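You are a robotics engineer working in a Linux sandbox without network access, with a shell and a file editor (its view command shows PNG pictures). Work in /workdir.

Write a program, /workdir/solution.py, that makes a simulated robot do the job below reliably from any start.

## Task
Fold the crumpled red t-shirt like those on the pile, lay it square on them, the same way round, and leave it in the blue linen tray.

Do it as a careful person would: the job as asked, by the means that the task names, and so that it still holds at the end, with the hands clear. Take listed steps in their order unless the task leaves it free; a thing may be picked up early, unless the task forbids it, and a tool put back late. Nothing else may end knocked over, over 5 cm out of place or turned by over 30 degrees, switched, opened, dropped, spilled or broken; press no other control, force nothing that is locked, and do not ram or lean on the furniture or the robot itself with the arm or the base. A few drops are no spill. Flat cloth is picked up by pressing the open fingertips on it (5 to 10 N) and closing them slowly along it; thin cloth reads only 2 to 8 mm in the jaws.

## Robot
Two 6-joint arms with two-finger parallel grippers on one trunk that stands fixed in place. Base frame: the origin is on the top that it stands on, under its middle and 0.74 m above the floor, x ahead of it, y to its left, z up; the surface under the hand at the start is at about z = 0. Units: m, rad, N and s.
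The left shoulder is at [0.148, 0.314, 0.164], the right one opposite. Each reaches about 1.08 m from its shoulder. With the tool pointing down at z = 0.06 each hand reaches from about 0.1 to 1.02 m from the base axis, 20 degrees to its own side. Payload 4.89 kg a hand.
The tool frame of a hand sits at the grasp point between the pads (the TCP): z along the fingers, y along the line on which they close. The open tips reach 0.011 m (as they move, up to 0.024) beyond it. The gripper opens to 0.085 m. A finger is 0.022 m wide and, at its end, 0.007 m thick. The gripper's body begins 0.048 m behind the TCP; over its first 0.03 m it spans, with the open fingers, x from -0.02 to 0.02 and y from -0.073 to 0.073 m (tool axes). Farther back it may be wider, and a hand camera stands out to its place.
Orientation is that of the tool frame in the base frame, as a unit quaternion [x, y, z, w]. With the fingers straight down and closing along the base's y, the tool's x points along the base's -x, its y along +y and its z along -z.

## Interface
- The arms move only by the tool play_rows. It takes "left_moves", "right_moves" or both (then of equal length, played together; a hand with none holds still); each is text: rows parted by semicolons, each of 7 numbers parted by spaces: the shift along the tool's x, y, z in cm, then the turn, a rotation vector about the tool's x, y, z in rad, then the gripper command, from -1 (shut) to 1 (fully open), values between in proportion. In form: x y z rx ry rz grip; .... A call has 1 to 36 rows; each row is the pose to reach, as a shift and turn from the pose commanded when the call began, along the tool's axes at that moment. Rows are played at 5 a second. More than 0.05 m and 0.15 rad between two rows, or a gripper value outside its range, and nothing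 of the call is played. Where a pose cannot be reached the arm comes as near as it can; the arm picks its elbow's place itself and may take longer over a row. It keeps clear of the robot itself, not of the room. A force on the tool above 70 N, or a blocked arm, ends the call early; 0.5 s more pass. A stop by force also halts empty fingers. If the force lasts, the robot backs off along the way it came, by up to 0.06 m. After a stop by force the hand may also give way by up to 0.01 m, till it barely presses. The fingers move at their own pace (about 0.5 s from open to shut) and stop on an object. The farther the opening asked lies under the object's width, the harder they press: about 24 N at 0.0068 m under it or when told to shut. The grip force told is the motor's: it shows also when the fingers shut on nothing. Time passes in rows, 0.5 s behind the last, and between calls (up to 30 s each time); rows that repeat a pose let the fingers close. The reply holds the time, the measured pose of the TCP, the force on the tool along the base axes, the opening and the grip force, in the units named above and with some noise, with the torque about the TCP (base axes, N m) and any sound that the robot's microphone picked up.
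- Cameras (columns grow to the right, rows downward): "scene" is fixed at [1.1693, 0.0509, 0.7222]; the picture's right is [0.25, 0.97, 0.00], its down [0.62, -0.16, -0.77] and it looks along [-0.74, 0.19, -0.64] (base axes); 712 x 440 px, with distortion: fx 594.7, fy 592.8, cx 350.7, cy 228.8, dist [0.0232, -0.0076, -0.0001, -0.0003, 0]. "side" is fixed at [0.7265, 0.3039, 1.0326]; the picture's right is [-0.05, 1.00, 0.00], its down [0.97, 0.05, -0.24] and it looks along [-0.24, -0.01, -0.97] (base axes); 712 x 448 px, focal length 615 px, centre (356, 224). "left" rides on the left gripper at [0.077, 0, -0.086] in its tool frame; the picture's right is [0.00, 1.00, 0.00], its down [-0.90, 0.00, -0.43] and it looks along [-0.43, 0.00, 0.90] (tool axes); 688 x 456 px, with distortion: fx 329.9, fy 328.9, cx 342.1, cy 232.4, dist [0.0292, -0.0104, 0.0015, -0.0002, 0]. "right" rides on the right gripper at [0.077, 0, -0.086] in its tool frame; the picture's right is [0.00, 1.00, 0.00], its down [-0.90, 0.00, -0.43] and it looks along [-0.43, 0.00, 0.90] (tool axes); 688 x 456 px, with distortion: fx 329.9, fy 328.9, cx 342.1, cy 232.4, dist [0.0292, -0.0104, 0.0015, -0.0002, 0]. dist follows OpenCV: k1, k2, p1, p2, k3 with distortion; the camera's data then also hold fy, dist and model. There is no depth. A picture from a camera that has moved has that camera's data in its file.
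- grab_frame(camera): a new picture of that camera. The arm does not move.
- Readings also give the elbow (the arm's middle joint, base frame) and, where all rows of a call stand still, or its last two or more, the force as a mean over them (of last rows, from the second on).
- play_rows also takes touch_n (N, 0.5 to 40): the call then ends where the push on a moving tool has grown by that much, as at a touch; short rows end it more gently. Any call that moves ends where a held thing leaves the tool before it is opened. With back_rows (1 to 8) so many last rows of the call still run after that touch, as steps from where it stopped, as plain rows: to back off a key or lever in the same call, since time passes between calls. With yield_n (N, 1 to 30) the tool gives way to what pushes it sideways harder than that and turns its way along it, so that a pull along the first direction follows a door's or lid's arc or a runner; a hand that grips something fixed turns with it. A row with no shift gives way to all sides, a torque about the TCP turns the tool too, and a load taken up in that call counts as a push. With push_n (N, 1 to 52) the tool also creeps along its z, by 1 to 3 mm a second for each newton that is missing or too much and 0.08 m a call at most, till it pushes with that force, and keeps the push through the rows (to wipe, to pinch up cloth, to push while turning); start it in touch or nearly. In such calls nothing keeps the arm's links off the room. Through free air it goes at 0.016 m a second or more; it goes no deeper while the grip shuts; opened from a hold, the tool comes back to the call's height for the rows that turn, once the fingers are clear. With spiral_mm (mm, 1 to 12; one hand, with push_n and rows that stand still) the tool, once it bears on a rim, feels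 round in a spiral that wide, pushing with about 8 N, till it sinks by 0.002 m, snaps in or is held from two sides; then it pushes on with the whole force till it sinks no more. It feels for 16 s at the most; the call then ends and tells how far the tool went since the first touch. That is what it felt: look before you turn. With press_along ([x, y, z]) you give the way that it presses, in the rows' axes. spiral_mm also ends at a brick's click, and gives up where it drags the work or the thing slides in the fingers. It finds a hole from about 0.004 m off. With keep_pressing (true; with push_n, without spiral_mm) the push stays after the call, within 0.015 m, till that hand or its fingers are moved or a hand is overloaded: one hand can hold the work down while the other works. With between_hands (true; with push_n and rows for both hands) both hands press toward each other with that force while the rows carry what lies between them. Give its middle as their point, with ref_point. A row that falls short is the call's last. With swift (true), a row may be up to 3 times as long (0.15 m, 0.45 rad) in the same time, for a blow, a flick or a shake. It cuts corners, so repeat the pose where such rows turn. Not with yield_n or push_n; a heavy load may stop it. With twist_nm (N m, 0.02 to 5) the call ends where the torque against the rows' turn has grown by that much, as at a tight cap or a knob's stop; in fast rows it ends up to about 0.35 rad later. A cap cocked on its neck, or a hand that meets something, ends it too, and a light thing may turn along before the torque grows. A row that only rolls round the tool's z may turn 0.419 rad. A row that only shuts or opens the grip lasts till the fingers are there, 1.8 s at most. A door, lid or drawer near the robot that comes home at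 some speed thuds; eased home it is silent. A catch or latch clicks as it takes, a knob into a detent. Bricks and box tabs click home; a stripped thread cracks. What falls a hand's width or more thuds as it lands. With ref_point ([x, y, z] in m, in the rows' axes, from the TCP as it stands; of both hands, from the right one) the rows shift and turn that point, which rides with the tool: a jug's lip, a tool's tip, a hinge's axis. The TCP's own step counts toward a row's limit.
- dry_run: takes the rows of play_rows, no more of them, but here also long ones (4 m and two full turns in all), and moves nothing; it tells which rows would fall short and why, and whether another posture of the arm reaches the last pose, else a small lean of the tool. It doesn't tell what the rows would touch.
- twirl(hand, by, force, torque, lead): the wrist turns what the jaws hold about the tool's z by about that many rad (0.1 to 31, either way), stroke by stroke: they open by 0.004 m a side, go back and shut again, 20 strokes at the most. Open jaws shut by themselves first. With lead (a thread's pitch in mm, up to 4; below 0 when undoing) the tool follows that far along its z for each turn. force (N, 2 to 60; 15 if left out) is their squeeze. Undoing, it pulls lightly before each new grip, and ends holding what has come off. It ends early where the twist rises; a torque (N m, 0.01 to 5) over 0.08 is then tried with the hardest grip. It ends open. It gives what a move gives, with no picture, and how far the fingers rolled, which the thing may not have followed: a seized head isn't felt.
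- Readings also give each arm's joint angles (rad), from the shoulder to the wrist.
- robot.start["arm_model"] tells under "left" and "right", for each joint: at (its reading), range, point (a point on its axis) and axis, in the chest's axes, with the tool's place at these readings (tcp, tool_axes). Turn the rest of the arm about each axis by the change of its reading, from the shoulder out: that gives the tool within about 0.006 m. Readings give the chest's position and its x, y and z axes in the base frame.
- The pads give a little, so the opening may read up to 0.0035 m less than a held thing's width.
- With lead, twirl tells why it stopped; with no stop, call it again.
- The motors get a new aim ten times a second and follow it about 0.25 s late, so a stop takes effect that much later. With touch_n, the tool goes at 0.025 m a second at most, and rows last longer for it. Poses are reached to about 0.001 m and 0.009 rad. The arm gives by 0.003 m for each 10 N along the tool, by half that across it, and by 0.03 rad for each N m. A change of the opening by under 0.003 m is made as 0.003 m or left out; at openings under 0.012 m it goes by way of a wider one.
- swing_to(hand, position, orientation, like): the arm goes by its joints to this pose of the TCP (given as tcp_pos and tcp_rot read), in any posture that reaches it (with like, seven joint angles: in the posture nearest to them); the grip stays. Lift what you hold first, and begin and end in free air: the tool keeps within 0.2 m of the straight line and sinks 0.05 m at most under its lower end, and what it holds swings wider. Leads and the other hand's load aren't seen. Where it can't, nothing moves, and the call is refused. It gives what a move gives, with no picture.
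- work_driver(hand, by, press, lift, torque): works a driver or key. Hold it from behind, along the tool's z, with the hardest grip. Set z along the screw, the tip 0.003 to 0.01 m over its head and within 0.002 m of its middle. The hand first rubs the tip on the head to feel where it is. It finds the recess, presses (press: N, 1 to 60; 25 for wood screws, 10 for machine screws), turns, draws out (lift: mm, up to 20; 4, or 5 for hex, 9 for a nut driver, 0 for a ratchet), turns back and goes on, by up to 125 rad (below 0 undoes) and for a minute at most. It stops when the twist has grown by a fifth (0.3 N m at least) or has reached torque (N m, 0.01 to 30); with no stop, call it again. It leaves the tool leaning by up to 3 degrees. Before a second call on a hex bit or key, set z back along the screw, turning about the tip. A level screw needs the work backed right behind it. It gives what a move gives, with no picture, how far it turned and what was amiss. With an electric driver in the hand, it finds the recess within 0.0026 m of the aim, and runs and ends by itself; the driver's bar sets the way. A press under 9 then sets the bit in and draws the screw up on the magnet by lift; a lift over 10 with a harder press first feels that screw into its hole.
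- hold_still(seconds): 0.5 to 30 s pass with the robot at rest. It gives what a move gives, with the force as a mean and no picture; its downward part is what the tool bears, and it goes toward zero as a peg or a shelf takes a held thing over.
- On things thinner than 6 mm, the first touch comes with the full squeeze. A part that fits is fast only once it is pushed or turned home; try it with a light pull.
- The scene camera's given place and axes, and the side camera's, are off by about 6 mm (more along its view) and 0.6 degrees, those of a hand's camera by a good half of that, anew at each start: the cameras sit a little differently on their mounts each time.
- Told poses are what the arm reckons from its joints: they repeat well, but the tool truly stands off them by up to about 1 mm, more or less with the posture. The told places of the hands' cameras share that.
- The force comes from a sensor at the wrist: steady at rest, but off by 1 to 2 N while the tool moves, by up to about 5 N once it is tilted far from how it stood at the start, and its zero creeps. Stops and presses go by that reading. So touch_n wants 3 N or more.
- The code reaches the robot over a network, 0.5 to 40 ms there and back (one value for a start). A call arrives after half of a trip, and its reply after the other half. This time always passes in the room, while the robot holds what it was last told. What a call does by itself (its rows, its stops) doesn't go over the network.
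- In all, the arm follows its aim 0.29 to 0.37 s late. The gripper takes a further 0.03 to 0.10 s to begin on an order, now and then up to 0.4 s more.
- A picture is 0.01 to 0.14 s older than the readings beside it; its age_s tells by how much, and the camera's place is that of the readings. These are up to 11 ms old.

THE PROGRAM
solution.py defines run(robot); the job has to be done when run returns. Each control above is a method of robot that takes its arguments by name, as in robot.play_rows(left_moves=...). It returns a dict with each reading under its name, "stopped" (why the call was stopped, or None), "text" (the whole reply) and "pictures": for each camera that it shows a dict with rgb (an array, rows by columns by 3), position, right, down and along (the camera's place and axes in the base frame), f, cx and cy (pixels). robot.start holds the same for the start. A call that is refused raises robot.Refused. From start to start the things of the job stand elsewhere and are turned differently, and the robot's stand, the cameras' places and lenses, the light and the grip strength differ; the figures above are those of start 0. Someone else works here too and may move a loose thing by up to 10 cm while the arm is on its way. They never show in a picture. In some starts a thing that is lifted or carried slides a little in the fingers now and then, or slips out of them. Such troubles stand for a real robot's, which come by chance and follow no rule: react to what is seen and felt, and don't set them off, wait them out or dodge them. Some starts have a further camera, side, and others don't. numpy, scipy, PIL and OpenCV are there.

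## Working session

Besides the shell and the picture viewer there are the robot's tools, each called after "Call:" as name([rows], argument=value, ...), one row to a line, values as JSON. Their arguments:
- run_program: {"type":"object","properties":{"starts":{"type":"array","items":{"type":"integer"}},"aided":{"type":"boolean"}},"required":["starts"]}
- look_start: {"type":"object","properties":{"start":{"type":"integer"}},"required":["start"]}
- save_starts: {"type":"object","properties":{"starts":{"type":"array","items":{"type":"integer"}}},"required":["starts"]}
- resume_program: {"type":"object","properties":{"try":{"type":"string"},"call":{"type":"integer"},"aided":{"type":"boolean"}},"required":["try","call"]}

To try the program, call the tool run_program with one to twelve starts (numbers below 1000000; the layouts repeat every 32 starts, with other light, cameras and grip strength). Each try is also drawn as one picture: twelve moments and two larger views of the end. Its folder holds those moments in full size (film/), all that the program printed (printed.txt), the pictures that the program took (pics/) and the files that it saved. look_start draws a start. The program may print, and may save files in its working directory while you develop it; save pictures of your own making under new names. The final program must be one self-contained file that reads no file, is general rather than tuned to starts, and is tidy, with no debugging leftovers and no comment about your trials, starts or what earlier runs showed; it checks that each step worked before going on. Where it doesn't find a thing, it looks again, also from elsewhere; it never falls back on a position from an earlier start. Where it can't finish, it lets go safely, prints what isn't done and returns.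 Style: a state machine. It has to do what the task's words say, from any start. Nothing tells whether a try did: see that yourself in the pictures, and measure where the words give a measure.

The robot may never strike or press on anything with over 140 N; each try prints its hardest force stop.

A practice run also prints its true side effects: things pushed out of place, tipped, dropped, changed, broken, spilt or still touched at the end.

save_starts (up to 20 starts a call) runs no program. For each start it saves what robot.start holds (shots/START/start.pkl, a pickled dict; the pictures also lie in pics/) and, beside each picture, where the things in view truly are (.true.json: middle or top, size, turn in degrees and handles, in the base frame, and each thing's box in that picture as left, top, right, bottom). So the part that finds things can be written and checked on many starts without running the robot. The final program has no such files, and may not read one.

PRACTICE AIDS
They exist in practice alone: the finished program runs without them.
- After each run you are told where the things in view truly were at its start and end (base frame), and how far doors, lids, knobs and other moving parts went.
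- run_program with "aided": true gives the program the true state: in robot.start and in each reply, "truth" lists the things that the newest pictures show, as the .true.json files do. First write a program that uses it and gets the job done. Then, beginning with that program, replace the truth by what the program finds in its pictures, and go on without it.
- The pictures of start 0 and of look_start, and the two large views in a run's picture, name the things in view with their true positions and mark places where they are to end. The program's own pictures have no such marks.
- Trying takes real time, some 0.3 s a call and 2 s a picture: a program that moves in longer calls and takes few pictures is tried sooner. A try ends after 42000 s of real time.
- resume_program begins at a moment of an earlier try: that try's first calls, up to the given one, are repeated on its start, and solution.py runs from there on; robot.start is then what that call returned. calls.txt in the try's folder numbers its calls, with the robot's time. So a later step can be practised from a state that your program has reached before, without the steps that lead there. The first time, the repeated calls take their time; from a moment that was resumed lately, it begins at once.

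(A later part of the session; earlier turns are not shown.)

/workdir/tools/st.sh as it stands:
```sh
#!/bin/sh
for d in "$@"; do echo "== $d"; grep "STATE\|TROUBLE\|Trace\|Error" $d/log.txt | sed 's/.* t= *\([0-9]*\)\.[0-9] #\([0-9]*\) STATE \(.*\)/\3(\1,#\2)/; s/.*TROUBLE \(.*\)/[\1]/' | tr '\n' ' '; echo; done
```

```bash
cd /workdir; sed -n 360,710p src/c_job.py; cat src/dev.py; cat build.sh real.sh
```

```text
    def plan_cross_fold(self, places, fold):
        targets = [mirrored(place, 0, fold) for place in places]
        return self.plan_turn(self.shirt.world(places), self.shirt.world(targets), 0.3, 0.018)

    def plan_drape(self, grasps, side, pile, beyond):
        order = drape_hands(self.dock)
        points = dict(zip(order, grasps))
        return self.first_way([(descent(points, 0.008), drape_steps(points, order[0], side, pile, beyond))],
                              twists=(0, -0.5, 0.5))

    def can_fold(self, side):
        """Whether the arms can do all the folding where the shirt lies now."""
        tray = self.room.tray
        if outside_box(self.dock.local(self.shirt.world(half_folded(side))), TRAY_HALF).min() < 0:
            return False
        try:
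            self.plan_side_fold(side)
            self.plan_cross_fold(hem_places(side), CROSS_FOLD)
            self.room.tray = self.dock
            self.plan_drape(self.shirt.world(edge_places(side)), side, self.dock, 0.067)
        except NoWay:
            return False
        finally:
            self.room.tray = tray
        return True

    def pinch_and_carry(self, approach, carry):
        self.arms.follow(approach)
        self.arms.pinch(HANDS)
        self.arms.follow(carry)
        self.arms.release()

    def stretch(self, limit):
        """Moves the hands apart until the cloth between them is taut; returns their distance."""
        points = {hand: self.arms.point(hand) for hand in HANDS}
        line = points["left"] - points["right"]
        wide = spaced((points["left"] + points["right"])[:2] / 2, bearing(line), limit, points["left"][2])
        self.arms.follow(self.arms.plan([pair_step(0.05, **wide)])[1][0], touch_n=4)
        return length(self.arms.point("left") - self.arms.point("right"))

    def lay(self, options):
        """Lays the hanging shirt out in the first of some placements that the arms can serve."""
        points = {hand: self.arms.point(hand) for hand in HANDS}
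        for _, layout, frame in sorted(options, key=lambda option: option[0])[:25]:
            try:
                leg = self.arms.plan(lay_steps(points, layout, frame))[1][0]
            except NoWay:
                continue
            self.arms.follow(leg)
            self.laid = np.array([self.arms.point(hand)[:2] for hand in HANDS])
            self.expected = frame.world(layout.cover.mean(0))
            self.arms.release()
            return
        raise NoWay("there is no room to lay the shirt out")

    def folding_goal(self, frames):
        return np.minimum(*[fold_effort(frames, side, self.room, self.dock) for side in (-1, 1)])

    def open_goal(self, frames):
        """The cost of a place where the shirt is only spread: its corners should lie where hands can take them."""
        sides = [[frames.world(grasp_place((kind, side))) for kind in ("hem", "sleeve")] for side in (1, -1)]
        return 6 + sum(np.minimum(effort(*pair) + sum(ramp(self.room.free(p), 0.05, 0.015) for p in pair), 4)
                       for pair in sides)

    def move_tray(self, target):
        """Pushes the tray with the left hand's fingertips until its middle is at a place."""
        for _ in range(5):
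            views = self.see_tray()
            tray = self.room.tray
            error = tray.local(target)
            if np.abs(error).max() < 0.022:
                return views
            axis = int(np.abs(error).argmax())
            approach, sink, push = self.first_way(push_ways(tray, axis, error[axis]), period=2 * PI,
                                                  room=self.room.for_pushing())
            self.arms.follow(approach)
            if self.arms.follow(sink, touch_n=6):
                self.arms.go(Step(SLOW, {"left": self.arms.here("left", self.arms.backward("left", 0.12))}),
                             room=self.room.for_pushing())
                continue
            self.arms.follow(push)
            self.room.tray = tray.moved(np.eye(2)[axis] * error[axis])
        raise Trouble("the tray does not go where it is pushed")

    # ------------------------------------------------------------ states

    def survey(self):
        """Finds the table, the tray and the pile."""
        views = self.look_around(np.array([0.45, 0.05]), 0.72, 0.24)
        try:
            self.room.tray = find_tray(views)[0]
        except Trouble:
            views += self.look_around(np.array([0.3, 0.3])) + self.look_around(np.array([0.6, -0.2]))
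            self.room.tray = find_tray(views)[0]
        above = self.see_tray()
        self.pile = find_pile(above, self.room.tray)
        self.room.tray = self.home = Frame(self.room.tray.origin, wrap(2 * self.room.tray.angle, 2 * self.pile.angle) / 2)
        self.room.table, self.room.table_half = find_table(views + above, self.home)
        docks = [self.home.moved([0, -shift]) for shift in np.arange(0, 0.4, 0.02)]
        self.dock = next((dock for dock in docks if drape_effort(dock) < 1), docks[-1])
        try:
            self.expected = Cloth(views + above, self.room).centre
        except Trouble:
            pass
        return self.make_room

    def make_room(self):
        """Pushes the tray back if the table is too small to fold the shirt beside it."""
        tray, choices = self.room.tray, []
        layout = flat_layout({"left": ("hem", -1), "right": ("sleeve", -1)})
        for back in (0, 0.3, 0.35, 0.4):
            self.room.tray = self.home.moved([-back, 0])
            if not back or self.room.on_table(self.room.tray.world([-0.1, 0])) > 0:
                found = placements(layout, self.room, self.folding_goal)
                choices.append((found[0][0] + 10 * back if found else 99 - back, back))
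        self.room.tray = tray
        self.parking = self.home.world([-min(choices)[1], 0])
        if length(tray.origin - self.parking) > 0.05:
            self.move_tray(self.parking)
        return self.assess

    def assess(self):
        """Looks how the shirt lies and chooses what to do with it."""
        cloth = self.see_cloth()
        laid, self.laid = self.laid, None
        self.shirt, likeness = cloth.match(OUTLINE, np.arange(12) * PI / 6) if cloth.area > 0.2 else (None, 0)
        if likeness > (0.8 if laid is None or self.holds[-1] == "diagonal" else 0.7):
            self.corners = {name: cloth.grasp_near(self.shirt.world(place), self.shirt.angle + way, 0.12)
                            for name, (place, way) in CORNERS.items()}
            flat = likeness > 0.87 and cloth.shortfall(self.shirt, BODY[np.abs(BODY[:, 1]) < SIDE_FOLD]) < 0.025
            if flat and not cloth.face_up:
                for self.side in sorted((-1, 1), key=lambda side: fold_effort(self.shirt, side, self.room, self.dock)):
                    if self.can_fold(self.side):
                        return self.fold_side
        else:
            self.corners = cloth.as_laid(laid) if laid is not None else {}
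        return self.spread if len(self.corners) > 1 else self.pull_out

    def pull_out(self):
        """Pinches a tip of the heap and lifts it."""
        if self.cloth.area < 0.12:
            self.see_cloth(0.5, 0.13)
        tips = [(self.cloth.grasp_near(tip, way, 0.01), way) for tip, way in self.cloth.tips()]
        tips = [(place, way) for place, way in tips if self.room.free(place) > 0.01]
        for (place, way), hand in itertools.product(tips[self.misses % 3:] + tips, HANDS):
            down = [Step(speed, {hand: Aim([*place, z], way, AJAR, BOTH_TIPS_DOWN)})
                    for speed, z in [(FAST, 0.15), (0.25, 0.03), (0.08, 0.003)]]
            down[0].aims[OTHER[hand]] = rest_aim(OTHER[hand])
            rise = [Step(CARRY, {hand: Aim([*(place + self.cloth.centre) / 2, 0.3], way, SHUT)})]
            try:
                approach, rise = self.arms.plan(down, rise, twists=(0, -0.5, 0.5, -1, 1))[1]
            except NoWay:
                continue
            self.arms.follow(approach)
            self.arms.pinch([hand])
            self.holder, self.trailings = hand, 0
            self.arms.follow(rise)
            return self.trail
        raise NoWay("no tip of the shirt is in reach")

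    def trail(self):
        """Hangs the shirt from one hand and trails it on the table, so that its lowest corner ends farthest off."""
        arms, hand = self.arms, self.holder
        for line in trail_lines(hand, self.room):
            yaw = bearing(line.world([0.3, 0]) - BASES[hand][:2])
            steps = [Step(CARRY, {hand: Aim([*line.world([x, 0]), z], yaw, SHUT)}, pause)
                     for x, z, pause in [(-0.08, 0.82, 0.6), (0.3, 0.52, 0), (0.6, 0.3, 0), (0.7, 0.27, 0)]]
            steps[0].aims[OTHER[hand]] = rest_aim(OTHER[hand])
            try:
                leg = arms.plan(steps, twists=(0, -0.8, 0.8, PI / 2), loose=[hand])[1][0]
            except NoWay:
                continue
            arms.follow(leg)
            self.line = line
            self.trailings += 1
            return self.take_far_end
        raise NoWay("there is no room to trail the shirt")

    def take_far_end(self):
        """Takes the trailing end with the free hand and stretches the shirt between the hands."""
        arms, line, hand = self.arms, self.line, OTHER[self.holder]
        cloth = Cloth(self.look({hand: line.world([0.16, 0])}, 0.6, keep=[self.holder]), self.room)
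        tip = cloth.rim[(cloth.rim @ line.x).argmin()]
        if sample(cloth.clear, tip - 0.02 * line.x) < 0.5:
            raise Trouble("the shirt's far end is not in sight")
        held = {self.holder: arms.point(self.holder), hand: np.array([*cloth.grasp_near(tip, line.angle + PI, 0.01), 0])}
        span = min(length(held["left"] - held["right"]) + 0.05, 0.74)
        hopeful = span > 0.6 or self.trailings > 2
        down = [Step(step.speed, {hand: step.aims[hand]}) for step in descent(held)]
        hang = swing(held, spaced(HANG_PLACE, PI / 2, span if hopeful else 0.3, 0), [(0.3, 0.38), (1, 0.62)])
        approach, hang = arms.plan(down, hang, twists=(0, -0.8, 0.8, PI / 2), loose=[self.holder])[1]
        arms.follow(approach)
        arms.pinch([hand])
        arms.follow(hang)
        if hopeful:
            self.span = self.stretch(0.82) - 0.025
            if self.span > DIAGONAL or self.trailings > 2:
                return self.lay_open
            arms.go(pair_step(CARRY, **spaced(HANG_PLACE, PI / 2, 0.3, 0.7)))
        arms.release([self.holder], rise=0)
        self.holder = hand
        return self.trail

    def lay_open(self):
        """Lays the shirt down from the two corners by which it is stretched."""
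        def goal(frames):
            sides = [(frames.world([0, y * self.span / 2]), frames.world([-0.45, y * 0.12])) for y in (-1, 1)]
            return sum(3 * np.minimum(ramp(self.room.free(far), 0.05, -0.05) + either_way((end, far)) / 2, 2)
                       for end, far in sides)

        self.holds.append("diagonal")
        self.lay([(cost, layout, frame) for layout in rough_layouts(self.span)
                  for cost, frame in placements(layout, self.room, goal)])
        return self.assess

    def spread(self):
        """Takes the shirt by the hem or by one side and draws it flat, on its face where it can be folded."""
        cloth, arms = self.cloth, self.arms
        places = {name: p for name, p in self.corners.items() if p is not None and self.room.free(p) > 0.008}
        options = []
        for names, mirror in itertools.product(itertools.permutations(places, 2), (1, -1)):
            (kind, side), (other_kind, other_side) = names
            hold = "side" if side == other_side else "hem" if kind == other_kind == "hem" else None
            points = dict(zip(HANDS, (places[name] for name in names)))
            cost = effort(**points) + 3 * self.holds[-2:].count(hold)
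            if hold and cost < np.inf:
                layout = flat_layout({hand: (kind, side * mirror) for hand, (kind, side) in zip(HANDS, names)})
                found = placements(layout, self.room, self.folding_goal) if cloth.face_up == (mirror < 0) else []
                found = found or [(c + 10, f) for c, f in placements(layout, self.room, self.open_goal)]
                options += [(cost + c + 0.1 * rank, hold, points, layout, found)
                            for rank, (c, _) in enumerate(found[:1])]
        for _, hold, points, layout, found in sorted(options, key=lambda option: option[0]):
            span = length(layout.ends["left"] - layout.ends["right"])
            hanging = spaced(HANG_PLACE, PI / 2, min(span, length(points["left"] - points["right"])) - 0.02, 0)
            hang = swing(points, hanging, [(0.3, 0.3), (1, layout.depth + 0.1)])
            for _, frame in found[:12:3]:
                try:
                    approach, hang, _ = arms.plan(descent(points), hang, lay_steps(hanging, layout, frame),
                                                  twists=(0, -0.7, 0.7, PI / 2))[1]
                except NoWay:
                    continue
                arms.follow(approach)
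                arms.pinch(HANDS)
                arms.follow(hang)
                self.holds.append(hold)
                taut = self.stretch(span + 0.06)
                if taut < span:
                    middle = sum(layout.ends.values()) / 2
                    layout = layout._replace(ends={hand: middle + (end - middle) * (taut - 0.01) / span
                                                   for hand, end in layout.ends.items()})
                self.lay([(cost, layout, frame) for cost, frame in found])
                return self.assess
        return self.pull_out

    def fold_side(self):
        """Folds one sleeve and side in over the back."""
        self.pinch_and_carry(*self.plan_side_fold(self.side))
        return self.fold_across

    def fold_across(self):
        """Brings the hem up to the shoulders."""
        cloth, side = self.see_cloth(), self.side
        self.shirt, likeness = cloth.match(folded_outline(side, 0), [self.shirt.angle])
        if likeness < 0.88:
            raise Trouble("the side is not folded in neatly")
        shirt = self.shirt
        top = 0.55 + max(cloth.edge(shirt, (0.55, y), (1, 0)) for y in (-0.065, 0.065))
        edge = side * cloth.edge(shirt, (0.05, 0), (0, side))
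        places = []
        for y in (edge - side * INSET, hem_places(side)[1, 1]):
            places.append(np.array([0.12 - cloth.edge(shirt, (0.12, y), (-1, 0)) + INSET, y]))
        self.pinch_and_carry(*self.plan_cross_fold(places, top - 2 * PILE_HALF[0]))
        self.expected = shirt.world([0.49, -side * 0.08])
        return self.measure

    def measure(self):
        """Checks the half folded shirt and finds the ends of its folded side."""
        cloth, side = self.see_cloth(0.55, 0.13), self.side
        self.shirt, likeness = cloth.match(folded_outline(side, CROSS_FOLD), [self.shirt.angle])
        shirt = self.shirt
        top = 0.55 + max(cloth.edge(shirt, (0.55, y), (1, 0)) for y in (-0.065, 0.065))
        folds = [0.45 - cloth.edge(shirt, (0.45, y), (-1, 0)) for y in (side * 0.1, -side * 0.1)]
        if likeness < 0.8:
            raise Trouble("the hem is not folded up neatly")
        ends = [top - 0.085, folds[0] + 0.018]
        widths = [cloth.edge(shirt, (x, 0), (0, side)) for x in (ends[0], ends[1] + 0.02)]
        self.grasps = [shirt.world([x, side * (width - 0.012)]) for x, width in zip(ends, widths)]
        self.beyond = top - ends[0] - (ends[1] - np.mean(folds))
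        return self.fetch_tray

    def fetch_tray(self):
        """Brings the tray to where both hands can reach across it."""
        self.pile = find_pile(self.move_tray(self.dock.origin), self.room.tray)
        return self.drape

    def drape(self):
        """Lifts the shirt by its folded side and lets it down on the pile."""
        self.pinch_and_carry(*self.plan_drape(self.grasps, self.side, self.pile, self.beyond))
        return self.check

    def check(self):
        """Looks whether the shirt lies square on the pile."""
        self.look({"left": self.pile.origin}, 0.6)
        return self.finish

    def finish(self):
        """Puts the tray back and takes the hands away."""
        if length(self.room.tray.origin - self.home.origin) > 0.022:
            self.move_tray(self.home.origin)
        self.arms.go(Step(FAST, {hand: rest_aim(hand) for hand in HANDS}), period=2 * PI)
        return None

    def recover(self):
        """Puts down what the hands still hold and begins again with a look."""
        arms = self.arms
        self.misses += 1
        self.laid = None
        if arms.holding and max(arms.point(hand)[2] for hand in arms.holding) > 0.15:
            hand = max(arms.holding, key=lambda h: arms.point(h)[2])
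            free = OTHER[hand]
            arms.release([free], rise=0)
            cost = reach_effort(hand, PLACES.origin, 0.6) - 20 * self.room.free(PLACES.origin)
            self.expected = PLACES.origin[cost.argmin()]
            route = [(*arms.point(hand)[:2], 0.6), (*self.expected, 0.65), (*self.expected, 0.16)]
            steps = [Step(CARRY, {hand: Aim(point, arms.pose[hand][YAW], SHUT)}) for point in route]
            steps[0].aims[free] = rest_aim(free)
            arms.go(*steps)
        arms.release()
        return self.make_room if self.room.table is not None else self.survey


def run(robot):
    job = Job(robot)
    state = job.survey
    for _ in range(80):
        try:
            state = state()
        except Trouble as trouble:
            print(f"{state.__name__}: {trouble}")
            if job.misses >= 12:
                break
            state = job.recover
        if state is None:
            return
    print("not done: the shirt is not folded on the pile")


# ================================================================ development wrapper
import time as _time, pickle as _pickle, os as _os, traceback as _tb
DEV = dict(stop=None, resume=None, max_miss=1, states=30)
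class _Log:
    f=None; n=0; t0=_time.time(); dir='.'; robot=None; calls=0; clock=0
def _say(*a):
    m=' '.join(str(x) for x in a)
    if _Log.f is None: _Log.f=open(_Log.dir+'/log.txt','a')
    _Log.f.write(f'{_time.time()-_Log.t0:5.0f}s t={_Log.clock:5.1f} #{_Log.calls} {m}\n'); _Log.f.flush()
def _r(v,n=3): return np.round(np.asarray(v,float),n).tolist()
def _fr(f): return f'({f.origin[0]:.3f},{f.origin[1]:.3f},{math.degrees(f.angle):.1f})'
class _Spy:
    def __init__(s,r): s.r=r; s.start=r.start; s.Refused=r.Refused
    def __getattr__(s,name):
        def call(**k):
            o=getattr(s.r,name)(**k); _Log.calls+=1; _Log.clock=o.get('clock',_Log.clock)
            if name!='grab_frame':
                m=name[:4]+' '+','.join(a for a in k if 'moves' not in a and a!='swift')
                for h in HANDS: m+=f" | {_r(o[h+'_tcp_pos'])} F{_r(o[h+'_force'],1)} g{o[h+'_finger_gap']}"
                if o['stopped']: m+=' STOP '+o['stopped'][:80]
                for l in o['text'].split('\n'):
                    if 'reach' in l or 'sound' in l or 'heard' in l: m+='\n      ! '+l[:220]
                _say(' ',m)
                if DEV.get('film') and name=='play_rows' and min(o['left_finger_gap'],o['right_finger_gap'])<0.02 and 'push_n' not in k:
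                    f=s.r.grab_frame(camera='scene'); _Log.calls+=1; cv2.imwrite(f"{_Log.dir}/c{_Log.calls:03d}_{_last.get('state','')}.jpg",(255*(f['pictures']['scene']['rgb'][:,:,::-1]/255.)**0.7).astype(np.uint8),[1,85])
            for t in o.get('truth',None) or []:
                if name=='grab_frame' and t['name']=='red staff t-shirt' and 'neck' in t and t['neck']!=getattr(s,'neck',0): s.neck=t['neck']; _say('    truth open',t['lies_open'],'neck',t['neck'],'own',t['own_corners'],'top',t['top_z'])
            return o
        return call
def _px(p): return ((np.asarray(p)[...,:2]-CORNER)/CELL)[...,::-1].round().astype(np.int32)
_last={}
def _show(tag,views=None,z=0.006,lines=(),dots=(),mask=None):
    views=views or _last['views']; im=np.zeros((*GRID.shape[:2],3),np.float32); n=np.zeros(GRID.shape[:2],np.float32)
    for v in views: c,k=v.from_above(z); im+=c*k[...,None]; n+=k
    im=(np.clip(im/np.maximum(n,1)[...,None]*0.9,0,1)**0.75*255).astype(np.uint8)
    if mask is not None: cv2.drawContours(im,cv2.findContours(mask.astype(np.uint8),0,1)[0],-1,(255,255,0),1)
    for l in lines: cv2.polylines(im,[_px(l)],True,(0,255,255),1)
    for d in dots:
        if d is not None: cv2.circle(im,tuple(map(int,_px(d))),3,(0,255,0),-1)
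    im=np.ascontiguousarray(im[::-1,::-1][70:520,100:660]); cv2.putText(im,tag,(4,16),0,0.55,(255,128,0),2); _Log.n+=1
    cv2.imwrite(f'{_Log.dir}/d{_Log.n:02d}_{tag.split()[0]}.jpg',im[:,:,::-1],[1,88])
def _wrap(owner,name,after):
    f=getattr(owner,name) if not isinstance(owner,dict) else owner[name]
    def g(*a,**k):
        o=f(*a,**k); after(o,*a,**k); return o
    g.__name__=name
    if isinstance(owner,dict): owner[name]=g
    else: setattr(owner,name,g)
def _cloth(o,s,views,room): _last.update(views=list(views),cloth=s,room=room,lines=[],dots=[],tag=''); _say(f'  cloth area {s.area:.3f} hidden {s.hidden:.4f} up {s.face_up} at {_r(s.centre)}')
def _match(o,s,outline,angles): _last['lines'].append(o[0].world(outline)); _last['tag']+=f' {o[1]:.2f}'; _say(f'  match {_fr(o[0])} iou {o[1]:.3f}')
def _laid(o,s,ends): _last['dots']+=list(o.values()); _say('  as_laid',{k:v is not None and _r(v) for k,v in o.items()})
def _flush(tag):
    if _last.get('cloth') is not None and _last.get('tag') is not None:
        r=_last['room']; _show(tag+_last['tag'],lines=_last['lines']+[r.table.world(box(r.table_half)),r.tray.world(box(TRAY_HALF))],dots=_last['dots'],mask=_last['cloth'].mask); _last['tag']=None
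def _pinch(s,hands,*a,**k):
    if _last.get('dots') is not None: _last['dots']+=[s.point(h) for h in hands]
    _flush(_last.get('state','')); return _pinch0(s,hands,*a,**k)
_pinch0=Arms.pinch; Arms.pinch=_pinch
_c0=Cloth.__init__
def _c1(s,*a): _flush(_last.get('state','')) if _last.get('lines') else None; _c0(s,*a); _cloth(None,s,*a)
Cloth.__init__=_c1
def _tagged(f):
    def g(*a,**k):
        if _last.get('tag') is None: _last['tag']=''
        return f(*a,**k)
    return g
def _dbl(o,s,ends):
    _say(f'  doubled iou {o[0]:.3f}')
    if o[1] is not None: _last['tag']+=f' d{o[0]:.2f}'; q=o[1].local(np.vstack([np.linspace(a,b,8) for a,b in zip(OUTLINE,np.roll(OUTLINE,-1,0))])); q[:,1]=abs(q[:,1]); _last['lines']=[o[2].world(q)]
_wrap(Cloth,'doubled',_tagged(_dbl)); _wrap(Cloth,'match',_tagged(_match)); _wrap(Cloth,'as_laid',_laid)
_wrap(Cloth,'shortfall',lambda o,*a:_say(f'  shortfall {o:.3f}')); _wrap(Cloth,'edge',lambda o,s,f,p,w:_say(f'  edge from {_r(p)} way {w}: {o:.3f}'))
_wrap(globals(),'find_tray',lambda o,v:_say('  tray',_fr(o[0]),f'seen {o[1]:.2f}'))
_wrap(globals(),'find_pile',lambda o,v,t:(_say('  pile',_fr(o)),_show('pile',v,PILE_TOP,[o.world(PILE_OUTLINE)])))
_wrap(globals(),'find_table',lambda o,v,t:(_say('  table',_fr(o[0]),_r(o[1])),_show('table',v,0,[o[0].world(box(o[1])),t.world(box(TRAY_HALF))])))
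_wrap(Job,'look',lambda o,*a,**k:_last.update(seen=o))
def run(robot):
    robot=_Spy(robot); job=Job(robot); state=job.survey
    if DEV['resume']:
        c=np.array(robot.start['left_tcp_pos']+robot.start['right_tcp_pos']); import glob
        S=[_pickle.load(open(f,'rb')) for p in DEV['resume'] for f in glob.glob(p)]; S=min(S,key=lambda d:np.abs(d['at']-c).max())
        F=lambda v:Frame(*v[1:]) if isinstance(v,tuple) and v[:1]==('F',) else v
        job.__dict__.update({k:F(v) for k,v in S['job'].items()}); job.room.__dict__.update({k:F(v) for k,v in S['room'].items()})
        job.arms.pose=S['pose']; job.arms.holding=S['holding']; job.arms.read(robot.start); state=getattr(job,S['state']); _Log.calls=S['calls']
        if S['cloth']: job.cloth=Cloth.__new__(Cloth); job.cloth.__dict__.update(S['cloth']); job.cloth.evidence=1.0*job.cloth.mask-job.cloth.clear
    DEV.get('setup',lambda j:None)(job)
    for _ in range(DEV['states']):
        name=state.__name__; _say('STATE',name); _last['state']=name
        P=lambda d:{k:('F',v.origin,v.angle) if isinstance(v,Frame) else v for k,v in d.items() if k not in('robot','room','arms','cloth')}
        o=job.arms.reply
        _pickle.dump(dict(at=np.array(list(o['left_tcp_pos'])+list(o['right_tcp_pos'])),job=P(job.__dict__),room=P(job.room.__dict__),pose=job.arms.pose,holding=job.arms.holding,state=name,calls=_Log.calls,
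                          cloth=job.cloth and {k:v for k,v in job.cloth.__dict__.items() if k!='evidence'}),open(f'{_Log.dir}/s{_Log.calls:03d}_{name}.pkl','wb'))
        if name==DEV['stop'] or _Log.clock>DEV.get('tmax',1e9) and name in('pull_out','trail','spread','recover'): break
        try:
            state=state()
            if name=='check': _show('check',_last['seen'],0.06,[job.pile.world(PILE_OUTLINE)])
        except Trouble as t:
            _say('TROUBLE',name,t)
            if job.misses>=DEV['max_miss']: break
            state=job.recover
        except Exception: _say(_tb.format_exc()); break
        if state is None: break
    _flush('end'); _say('END'); _Log.f.close(); _Log.f=None
#!/bin/sh
cd /workdir/src; cat a_arms.py b_eyes.py c_job.py > /workdir/final.py; cat /workdir/final.py dev.py "$@" > /workdir/devsol.py
#!/bin/sh
# real.sh "DEV options" [extra src]
cd /workdir; o=$1; shift; ./build.sh "$@"; cp devsol.py solution.py; echo "DEV.update($o)" >> solution.py
```

```bash
cd /workdir; ls runs; tools/st.sh runs/008_*; ls runs/008_start7; cat tools/dm.py; ls sim tools exp
```

```text
003_start18
004_start13
004_start18
004_start8
005_start0
005_start1
005_start12
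005_start13
005_start17
005_start18
005_start2
005_start25
005_start26
005_start3
005_start7
005_start8
006_start1
006_start13
006_start22
006_start4
007_start0
007_start1
007_start13
007_start22
008_start0
008_start1
008_start22
008_start7
== runs/008_start0
survey(0,#0) make_room(4,#5) assess(4,#5) pull_out(8,#8) trail(19,#15) take_far_end(26,#17) lay_open(42,#27) assess(51,#30) pull_out(54,#33) trail(64,#40) take_far_end(71,#42) lay_open(89,#52) assess(99,#55) spread(103,#58) assess(134,#67) spread(138,#70) [spread stopped in row 3 (left hand): the held thing left the tool; the commanded pose is now the measured one] recover(146,#72) make_room(147,#73) assess(147,#73) spread(151,#76) assess(179,#85) spread(182,#88) 
== runs/008_start1
survey(0,#0) make_room(4,#5) assess(4,#5) pull_out(8,#8) trail(21,#15) take_far_end(29,#17) trail(47,#27) take_far_end(54,#29) lay_open(74,#39) assess(83,#42) spread(86,#45) assess(114,#54) fold_side(119,#57) fold_across(139,#62) measure(155,#70) fetch_tray(157,#73) [fetch_tray the tray does not go where it is pushed] recover(204,#98) 
== runs/008_start22
survey(0,#0) make_room(4,#5) assess(4,#5) pull_out(8,#8) trail(22,#15) take_far_end(30,#17) lay_open(47,#27) assess(56,#30) spread(60,#33) assess(86,#42) spread(89,#45) assess(113,#54) fold_side(116,#57) fold_across(136,#62) measure(158,#70) fetch_tray(161,#73) drape(173,#80) check(193,#87) finish(196,#89) 
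== runs/008_start7
survey(0,#0) make_room(4,#5) assess(4,#5) pull_out(8,#8) trail(22,#15) take_far_end(29,#17) lay_open(48,#27) assess(57,#30) pull_out(60,#33) trail(70,#37) take_far_end(77,#39) lay_open(93,#49) assess(101,#52) spread(104,#55) assess(133,#64) spread(136,#67) assess(165,#76) fold_side(168,#79) fold_across(186,#84) measure(203,#92) fetch_tray(205,#95) drape(228,#107) check(248,#114) finish(251,#116) [finish the tray is not in sight] recover(267,#125) 
c015_pull_out.jpg
c017_trail.jpg
c019_take_far_end.jpg
c022_take_far_end.jpg
c025_take_far_end.jpg
c027_take_far_end.jpg
c029_lay_open.jpg
c037_pull_out.jpg
c039_trail.jpg
c041_take_far_end.jpg
c044_take_far_end.jpg
c047_take_far_end.jpg
c049_take_far_end.jpg
c051_lay_open.jpg
c059_spread.jpg
c061_spread.jpg
c063_spread.jpg
c071_spread.jpg
c073_spread.jpg
c075_spread.jpg
c083_fold_side.jpg
c091_fold_across.jpg
c111_drape.jpg
c113_drape.jpg
calls.txt
d01_pile.jpg
d02_table.jpg
d03_pull_out.jpg
d04_take_far_end.jpg
d05_pull_out.jpg
d06_take_far_end.jpg
d07_spread.jpg
d08_spread.jpg
d09_fold_side.jpg
d10_fold_across.jpg
d11_pile.jpg
d12_drape.jpg
d13_check.jpg
film
film.png
log.txt
pics
printed.txt
s000_survey.pkl
s005_assess.pkl
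s005_make_room.pkl
s008_pull_out.pkl
s015_trail.pkl
s017_take_far_end.pkl
s027_lay_open.pkl
s030_assess.pkl
s033_pull_out.pkl
s037_trail.pkl
s039_take_far_end.pkl
s049_lay_open.pkl
s052_assess.pkl
s055_spread.pkl
s064_assess.pkl
s067_spread.pkl
s076_assess.pkl
s079_fold_side.pkl
s084_fold_across.pkl
s092_measure.pkl
s095_fetch_tray.pkl
s107_drape.pkl
s114_check.pkl
s116_finish.pkl
s125_recover.pkl
solution.py
import sys,glob,cv2,numpy as np
# dm.py cols width files...  montage without gamma
import os; sys.argv=sys.argv[:3]+[f for f in sys.argv[3:] if os.path.exists(f)]
cols,w=int(sys.argv[1]),int(sys.argv[2]); ims=[cv2.imread(f) for f in sys.argv[3:]]; h=int(w*ims[0].shape[0]/ims[0].shape[1])
ims=[cv2.resize(i,(w,h),interpolation=cv2.INTER_AREA) for i in ims]
for i,f in zip(ims,sys.argv[3:]): cv2.putText(i,f.split('/')[-2].split('start')[-1]+' '+f.split('/')[-1][:3],(3,h-5),0,0.42,(0,255,255),1)
ims+=[ims[0]*0]*(-len(ims)%cols)
cv2.imwrite('/workdir/view/o.jpg',np.vstack([np.hstack(ims[i:i+cols]) for i in range(0,len(ims),cols)]),[1,88])
exp:
base.py
e1.py
e2.py
e3.py

sim:
cloth.py
go.py
heaps
jit.py
many.sh
out
t1.py
t2.py
t3.py
t4.py
t5.py
world.py

tools:
dm.py
geo.py
lastpic.sh
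mock.py
mont.py
o3.py
ov2.py
overview.py
pl.py
replay.py
rooms.py
st.sh
tips.py
```

```bash
cd /workdir; rm -f view/o.jpg; python3 tools/dm.py 3 620 runs/008_start7/d1[0-9]*.jpg runs/008_start7/d0[6-9]*.jpg; ls view/o.jpg
```

```text
view/o.jpg
```

View /workdir/view/o.jpg

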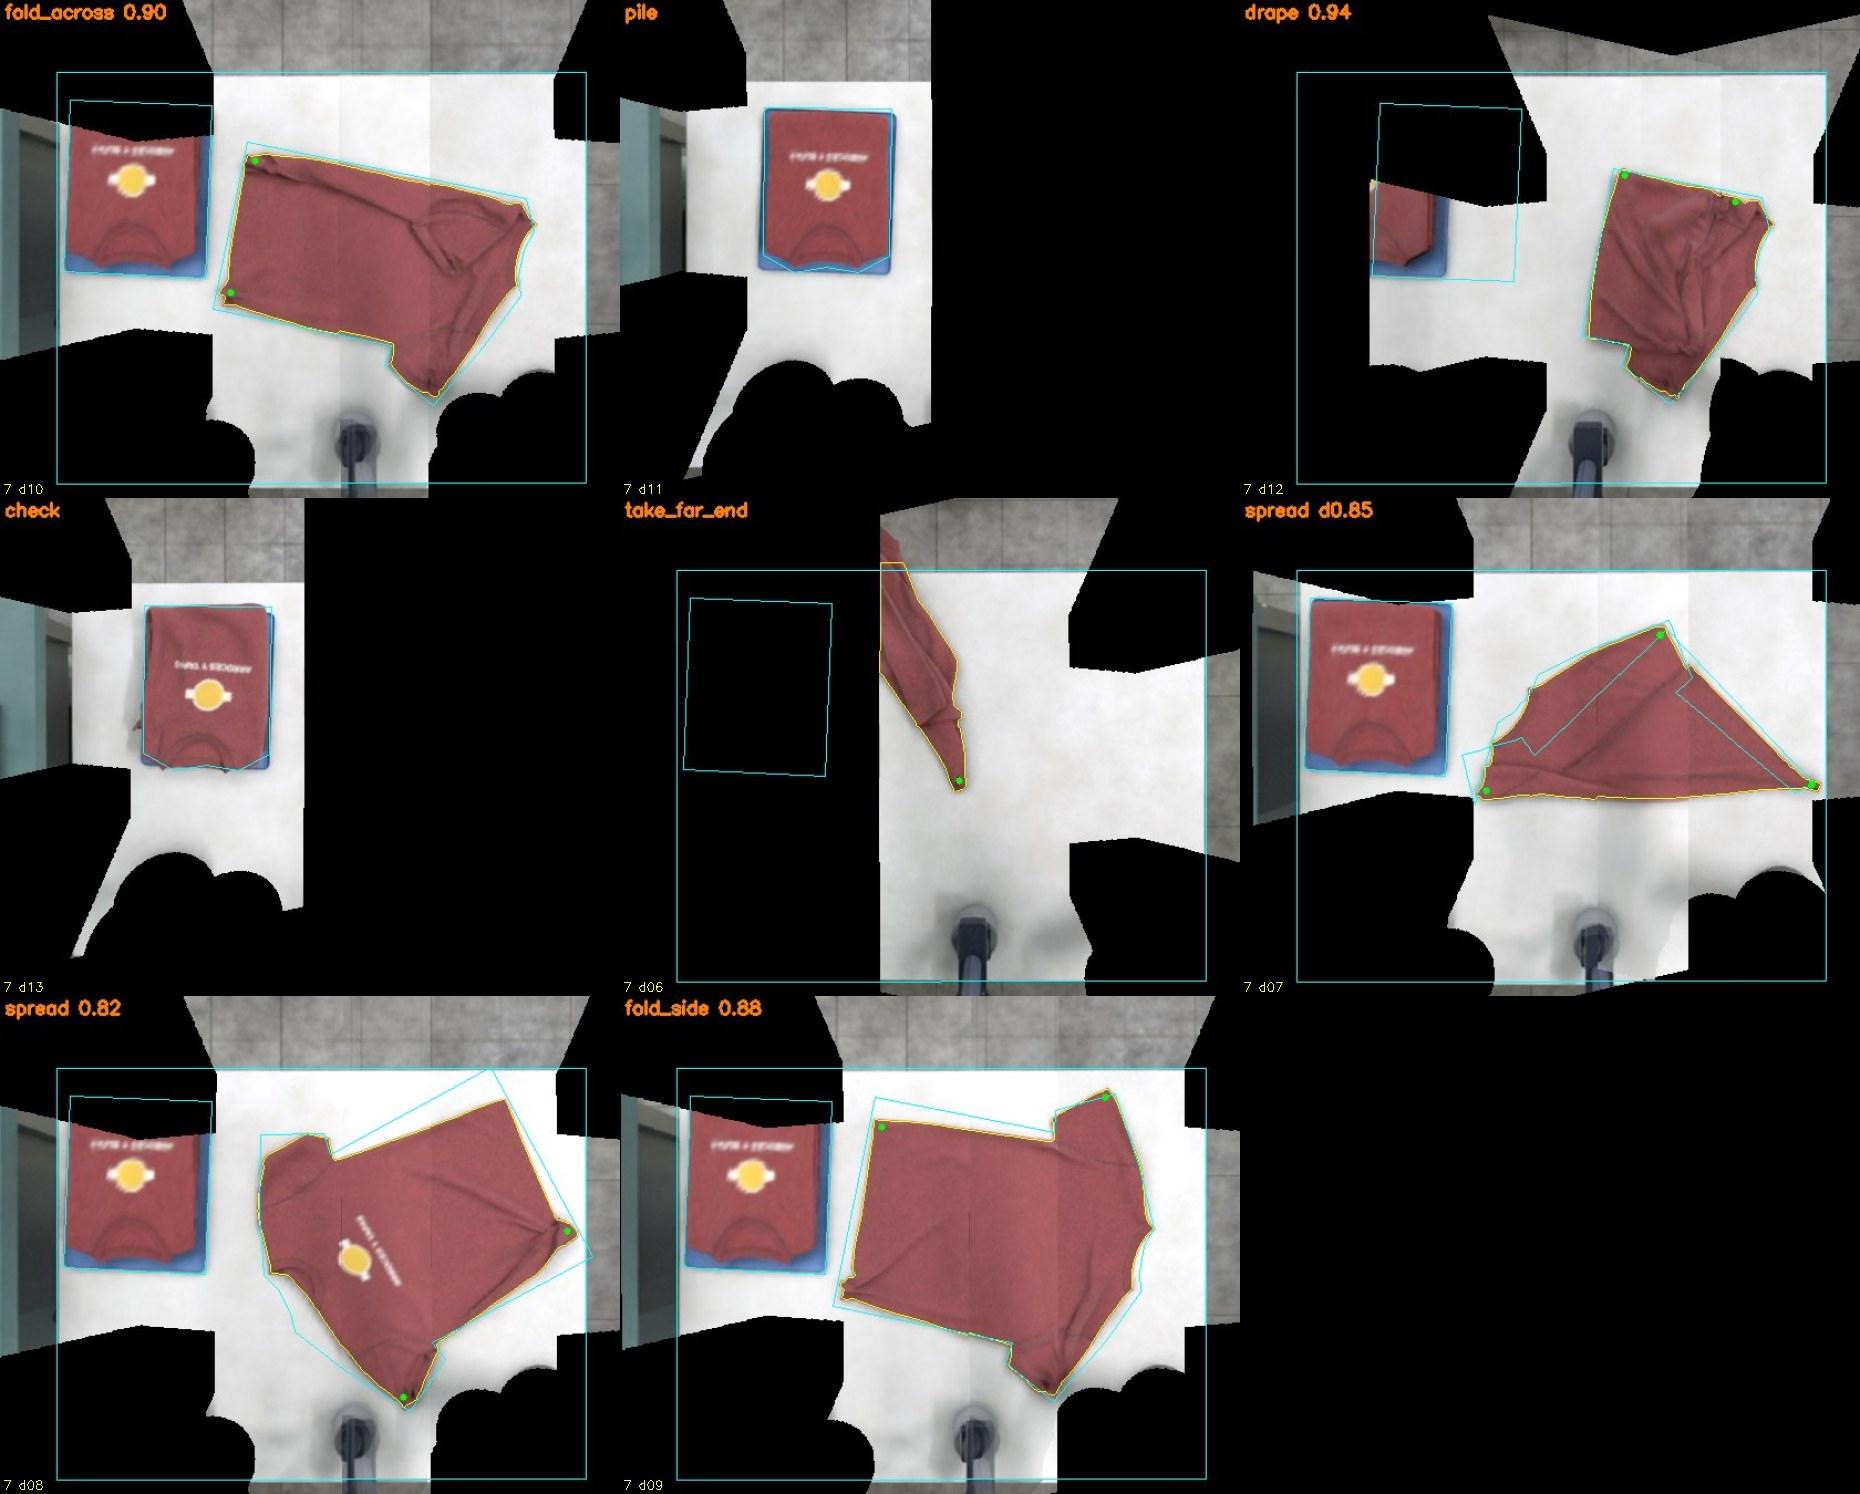

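```bash
cd /workdir; for s in 7 22 1; do echo == $s; grep -E "STATE|push_n" runs/008_start$s/log.txt | cut -c1-190; done
```

```text
== 7
    0s t=  0.0 #0 STATE survey
   20s t=  4.5 #5 STATE make_room
   20s t=  4.5 #5 STATE assess
   36s t=  8.7 #8 STATE pull_out
  301s t= 20.5 #13   play push_n | [0.744, 0.067, 0.027] F[0.1, 0.7, 7.1] g0.0056 | [0.4, -0.419, 0.446] F[-0.6, -0.1, 0.1] g0.0852
  353s t= 22.2 #15 STATE trail
  557s t= 29.8 #17 STATE take_far_end
  966s t= 41.8 #23   play push_n | [0.861, 0.244, 0.29] F[-0.8, 0.7, 0.1] g0.0048 | [0.375, -0.051, 0.03] F[0.5, 0.9, 6.6] g0.008
 1248s t= 48.2 #27 STATE lay_open
 1603s t= 57.3 #30 STATE assess
 1622s t= 60.4 #33 STATE pull_out
 1771s t= 68.1 #35   play push_n | [0.393, -0.486, 0.03] F[-0.4, 1.3, 8.9] g0.006 | [0.407, -0.421, 0.444] F[0.3, -0.1, 0.3] g0.0836
 1898s t= 70.8 #37 STATE trail
 2173s t= 77.7 #39 STATE take_far_end
 2514s t= 86.6 #45   play push_n | [0.862, 0.243, 0.29] F[-0.9, 0.2, -0.2] g0.0056 | [0.334, 0.033, 0.026] F[0.6, 0.6, 6.9] g0.0048
 2811s t= 93.5 #49 STATE lay_open
 3088s t=101.4 #52 STATE assess
 3105s t=104.5 #55 STATE spread
 3463s t=117.7 #57   play push_n | [0.664, -0.15, 0.027] F[0.4, 0.2, 6.6] g0.0041 | [0.334, -0.484, 0.028] F[-0.9, 0.2, 7.6] g0.0044
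 4236s t=133.9 #64 STATE assess
 4276s t=136.5 #67 STATE spread
 4768s t=149.5 #69   play push_n | [0.429, -0.472, 0.032] F[1.4, 0.3, 8.8] g0.0071 | [0.076, -0.113, 0.028] F[-1.4, -0.7, 10.3] g0.006
 5472s t=165.4 #76 STATE assess
 5504s t=168.7 #79 STATE fold_side
 5798s t=181.7 #81   play push_n | [0.677, 0.208, 0.027] F[-0.3, -0.7, 6.8] g0.0053 | [0.746, -0.296, 0.026] F[-0.2, 0.7, 6.2] g0.0036
 5959s t=186.2 #84 STATE fold_across
 6300s t=198.0 #89   play push_n | [0.611, 0.221, 0.03] F[-0.2, -0.7, 7.1] g0.0071 | [0.313, 0.276, 0.027] F[-0.9, 0.3, 6.2] g0.0068
 6524s t=203.3 #92 STATE measure
 6550s t=205.4 #95 STATE fetch_tray
 6701s t=228.5 #107 STATE drape
 6834s t=234.1 #109   play push_n | [0.578, -0.071, 0.033] F[-0.5, 0.3, 7.7] g0.0036 | [0.518, -0.319, 0.028] F[0.2, -0.3, 8.4] g0.0036
 7444s t=248.8 #114 STATE check
 7459s t=251.5 #116 STATE finish
 7646s t=267.1 #125 STATE recover
== 22
    0s t=  0.0 #0 STATE survey
   18s t=  4.4 #5 STATE make_room
   19s t=  4.4 #5 STATE assess
   34s t=  8.7 #8 STATE pull_out
  279s t= 20.4 #13   play push_n | [0.758, -0.051, 0.026] F[-1.6, 1.1, 7.3] g0.0065 | [0.399, -0.419, 0.446] F[-0.3, 0.0, -0.1] g0.0852
  337s t= 22.2 #15 STATE trail
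  571s t= 30.5 #17 STATE take_far_end
  870s t= 40.0 #23   play push_n | [0.882, 0.143, 0.289] F[-0.2, -0.2, -1.3] g0.0041 | [0.359, -0.063, 0.028] F[0.4, -0.2, 7.4] g0.0041
 1203s t= 47.6 #27 STATE lay_open
 1516s t= 56.4 #30 STATE assess
 1544s t= 60.4 #33 STATE spread
 1853s t= 72.2 #35   play push_n | [0.262, 0.187, 0.026] F[-1.2, 0.1, 6.7] g0.0041 | [0.655, -0.075, 0.027] F[-2.0, -0.4, 6.7] g0.0041
 2343s t= 86.9 #42 STATE assess
 2355s t= 89.8 #45 STATE spread
 2511s t= 98.4 #47   play push_n | [0.036, -0.188, 0.027] F[0.5, 1.3, 8.7] g0.0044 | [0.37, -0.569, 0.028] F[-1.0, 0.8, 8.6] g0.0036
 3031s t=113.6 #54 STATE assess
 3049s t=116.3 #57 STATE fold_side
 3423s t=132.0 #59   play push_n | [0.3, 0.161, 0.026] F[0.4, -0.5, 3.1] g0.0036 | [0.747, -0.007, 0.027] F[0.0, 1.0, 6.6] g0.0053
 3603s t=136.8 #62 STATE fold_across
 4018s t=151.8 #67   play push_n | [0.237, 0.095, 0.028] F[0.2, -0.1, 6.9] g0.0077 | [0.052, -0.147, 0.028] F[0.4, -0.5, 2.8] g0.0036
 4403s t=158.4 #70 STATE measure
 4470s t=161.0 #73 STATE fetch_tray
 4550s t=173.2 #80 STATE drape
 4778s t=179.7 #82   play push_n | [0.484, -0.066, 0.03] F[0.0, 1.1, 6.2] g0.0044 | [0.676, -0.23, 0.033] F[-2.2, -0.6, 8.1] g0.0044
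 5512s t=193.5 #87 STATE check
 5538s t=196.3 #89 STATE finish
== 1
    0s t=  0.0 #0 STATE survey
   19s t=  4.6 #5 STATE make_room
   19s t=  4.6 #5 STATE assess
   33s t=  8.3 #8 STATE pull_out
  303s t= 20.1 #13   play push_n | [0.68, -0.005, 0.029] F[-0.5, -0.3, 7.2] g0.0068 | [0.399, -0.42, 0.445] F[-0.1, 0.0, 0.1] g0.0851
  364s t= 21.8 #15 STATE trail
  594s t= 29.1 #17 STATE take_far_end
 1040s t= 42.0 #23   play push_n | [0.816, 0.336, 0.29] F[-0.3, -0.3, -1.0] g0.004 | [0.396, 0.139, 0.026] F[0.4, 0.4, 6.7] g0.0043
 1280s t= 47.1 #27 STATE trail
 1502s t= 54.3 #29 STATE take_far_end
 2001s t= 67.5 #35   play push_n | [0.373, -0.038, 0.026] F[0.2, -1.0, 7.4] g0.0043 | [0.774, -0.444, 0.293] F[-0.4, -0.1, 0.0] g0.0043
 2273s t= 74.2 #39 STATE lay_open
 2632s t= 83.5 #42 STATE assess
 2650s t= 86.7 #45 STATE spread
 2979s t= 98.4 #47   play push_n | [0.324, 0.262, 0.029] F[0.5, -0.5, 7.2] g0.0029 | [0.698, 0.01, 0.027] F[0.3, 0.1, 6.4] g0.0043
 3608s t=114.6 #54 STATE assess
 3653s t=119.0 #57 STATE fold_side
 4073s t=132.9 #59   play push_n | [0.351, 0.304, 0.028] F[1.5, -0.4, 7.0] g0.0065 | [0.108, -0.139, 0.029] F[0.8, -1.1, 8.7] g0.0049
 4431s t=139.3 #62 STATE fold_across
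 4674s t=149.4 #67   play push_n | [0.697, 0.238, 0.027] F[0.4, -2.2, 6.5] g0.0029 | [0.377, 0.285, 0.027] F[1.1, -0.3, 7.7] g0.0036
 5036s t=155.4 #70 STATE measure
 5071s t=157.7 #73 STATE fetch_tray
 5318s t=204.1 #98 STATE recover
```

```bash
cd /workdir; rm -f view/o.jpg; ls runs/008_start22/c0[5-9]*; python3 tools/dm.py 3 640 runs/008_start7/c0{71,73,75,83,91}*.jpg runs/008_start7/c11*.jpg runs/008_start22/c08*drape.jpg; ls view/o.jpg
```

```text
runs/008_start22/c051_spread.jpg
runs/008_start22/c053_spread.jpg
runs/008_start22/c061_fold_side.jpg
runs/008_start22/c069_fold_across.jpg
runs/008_start22/c084_drape.jpg
runs/008_start22/c086_drape.jpg
view/o.jpg
```

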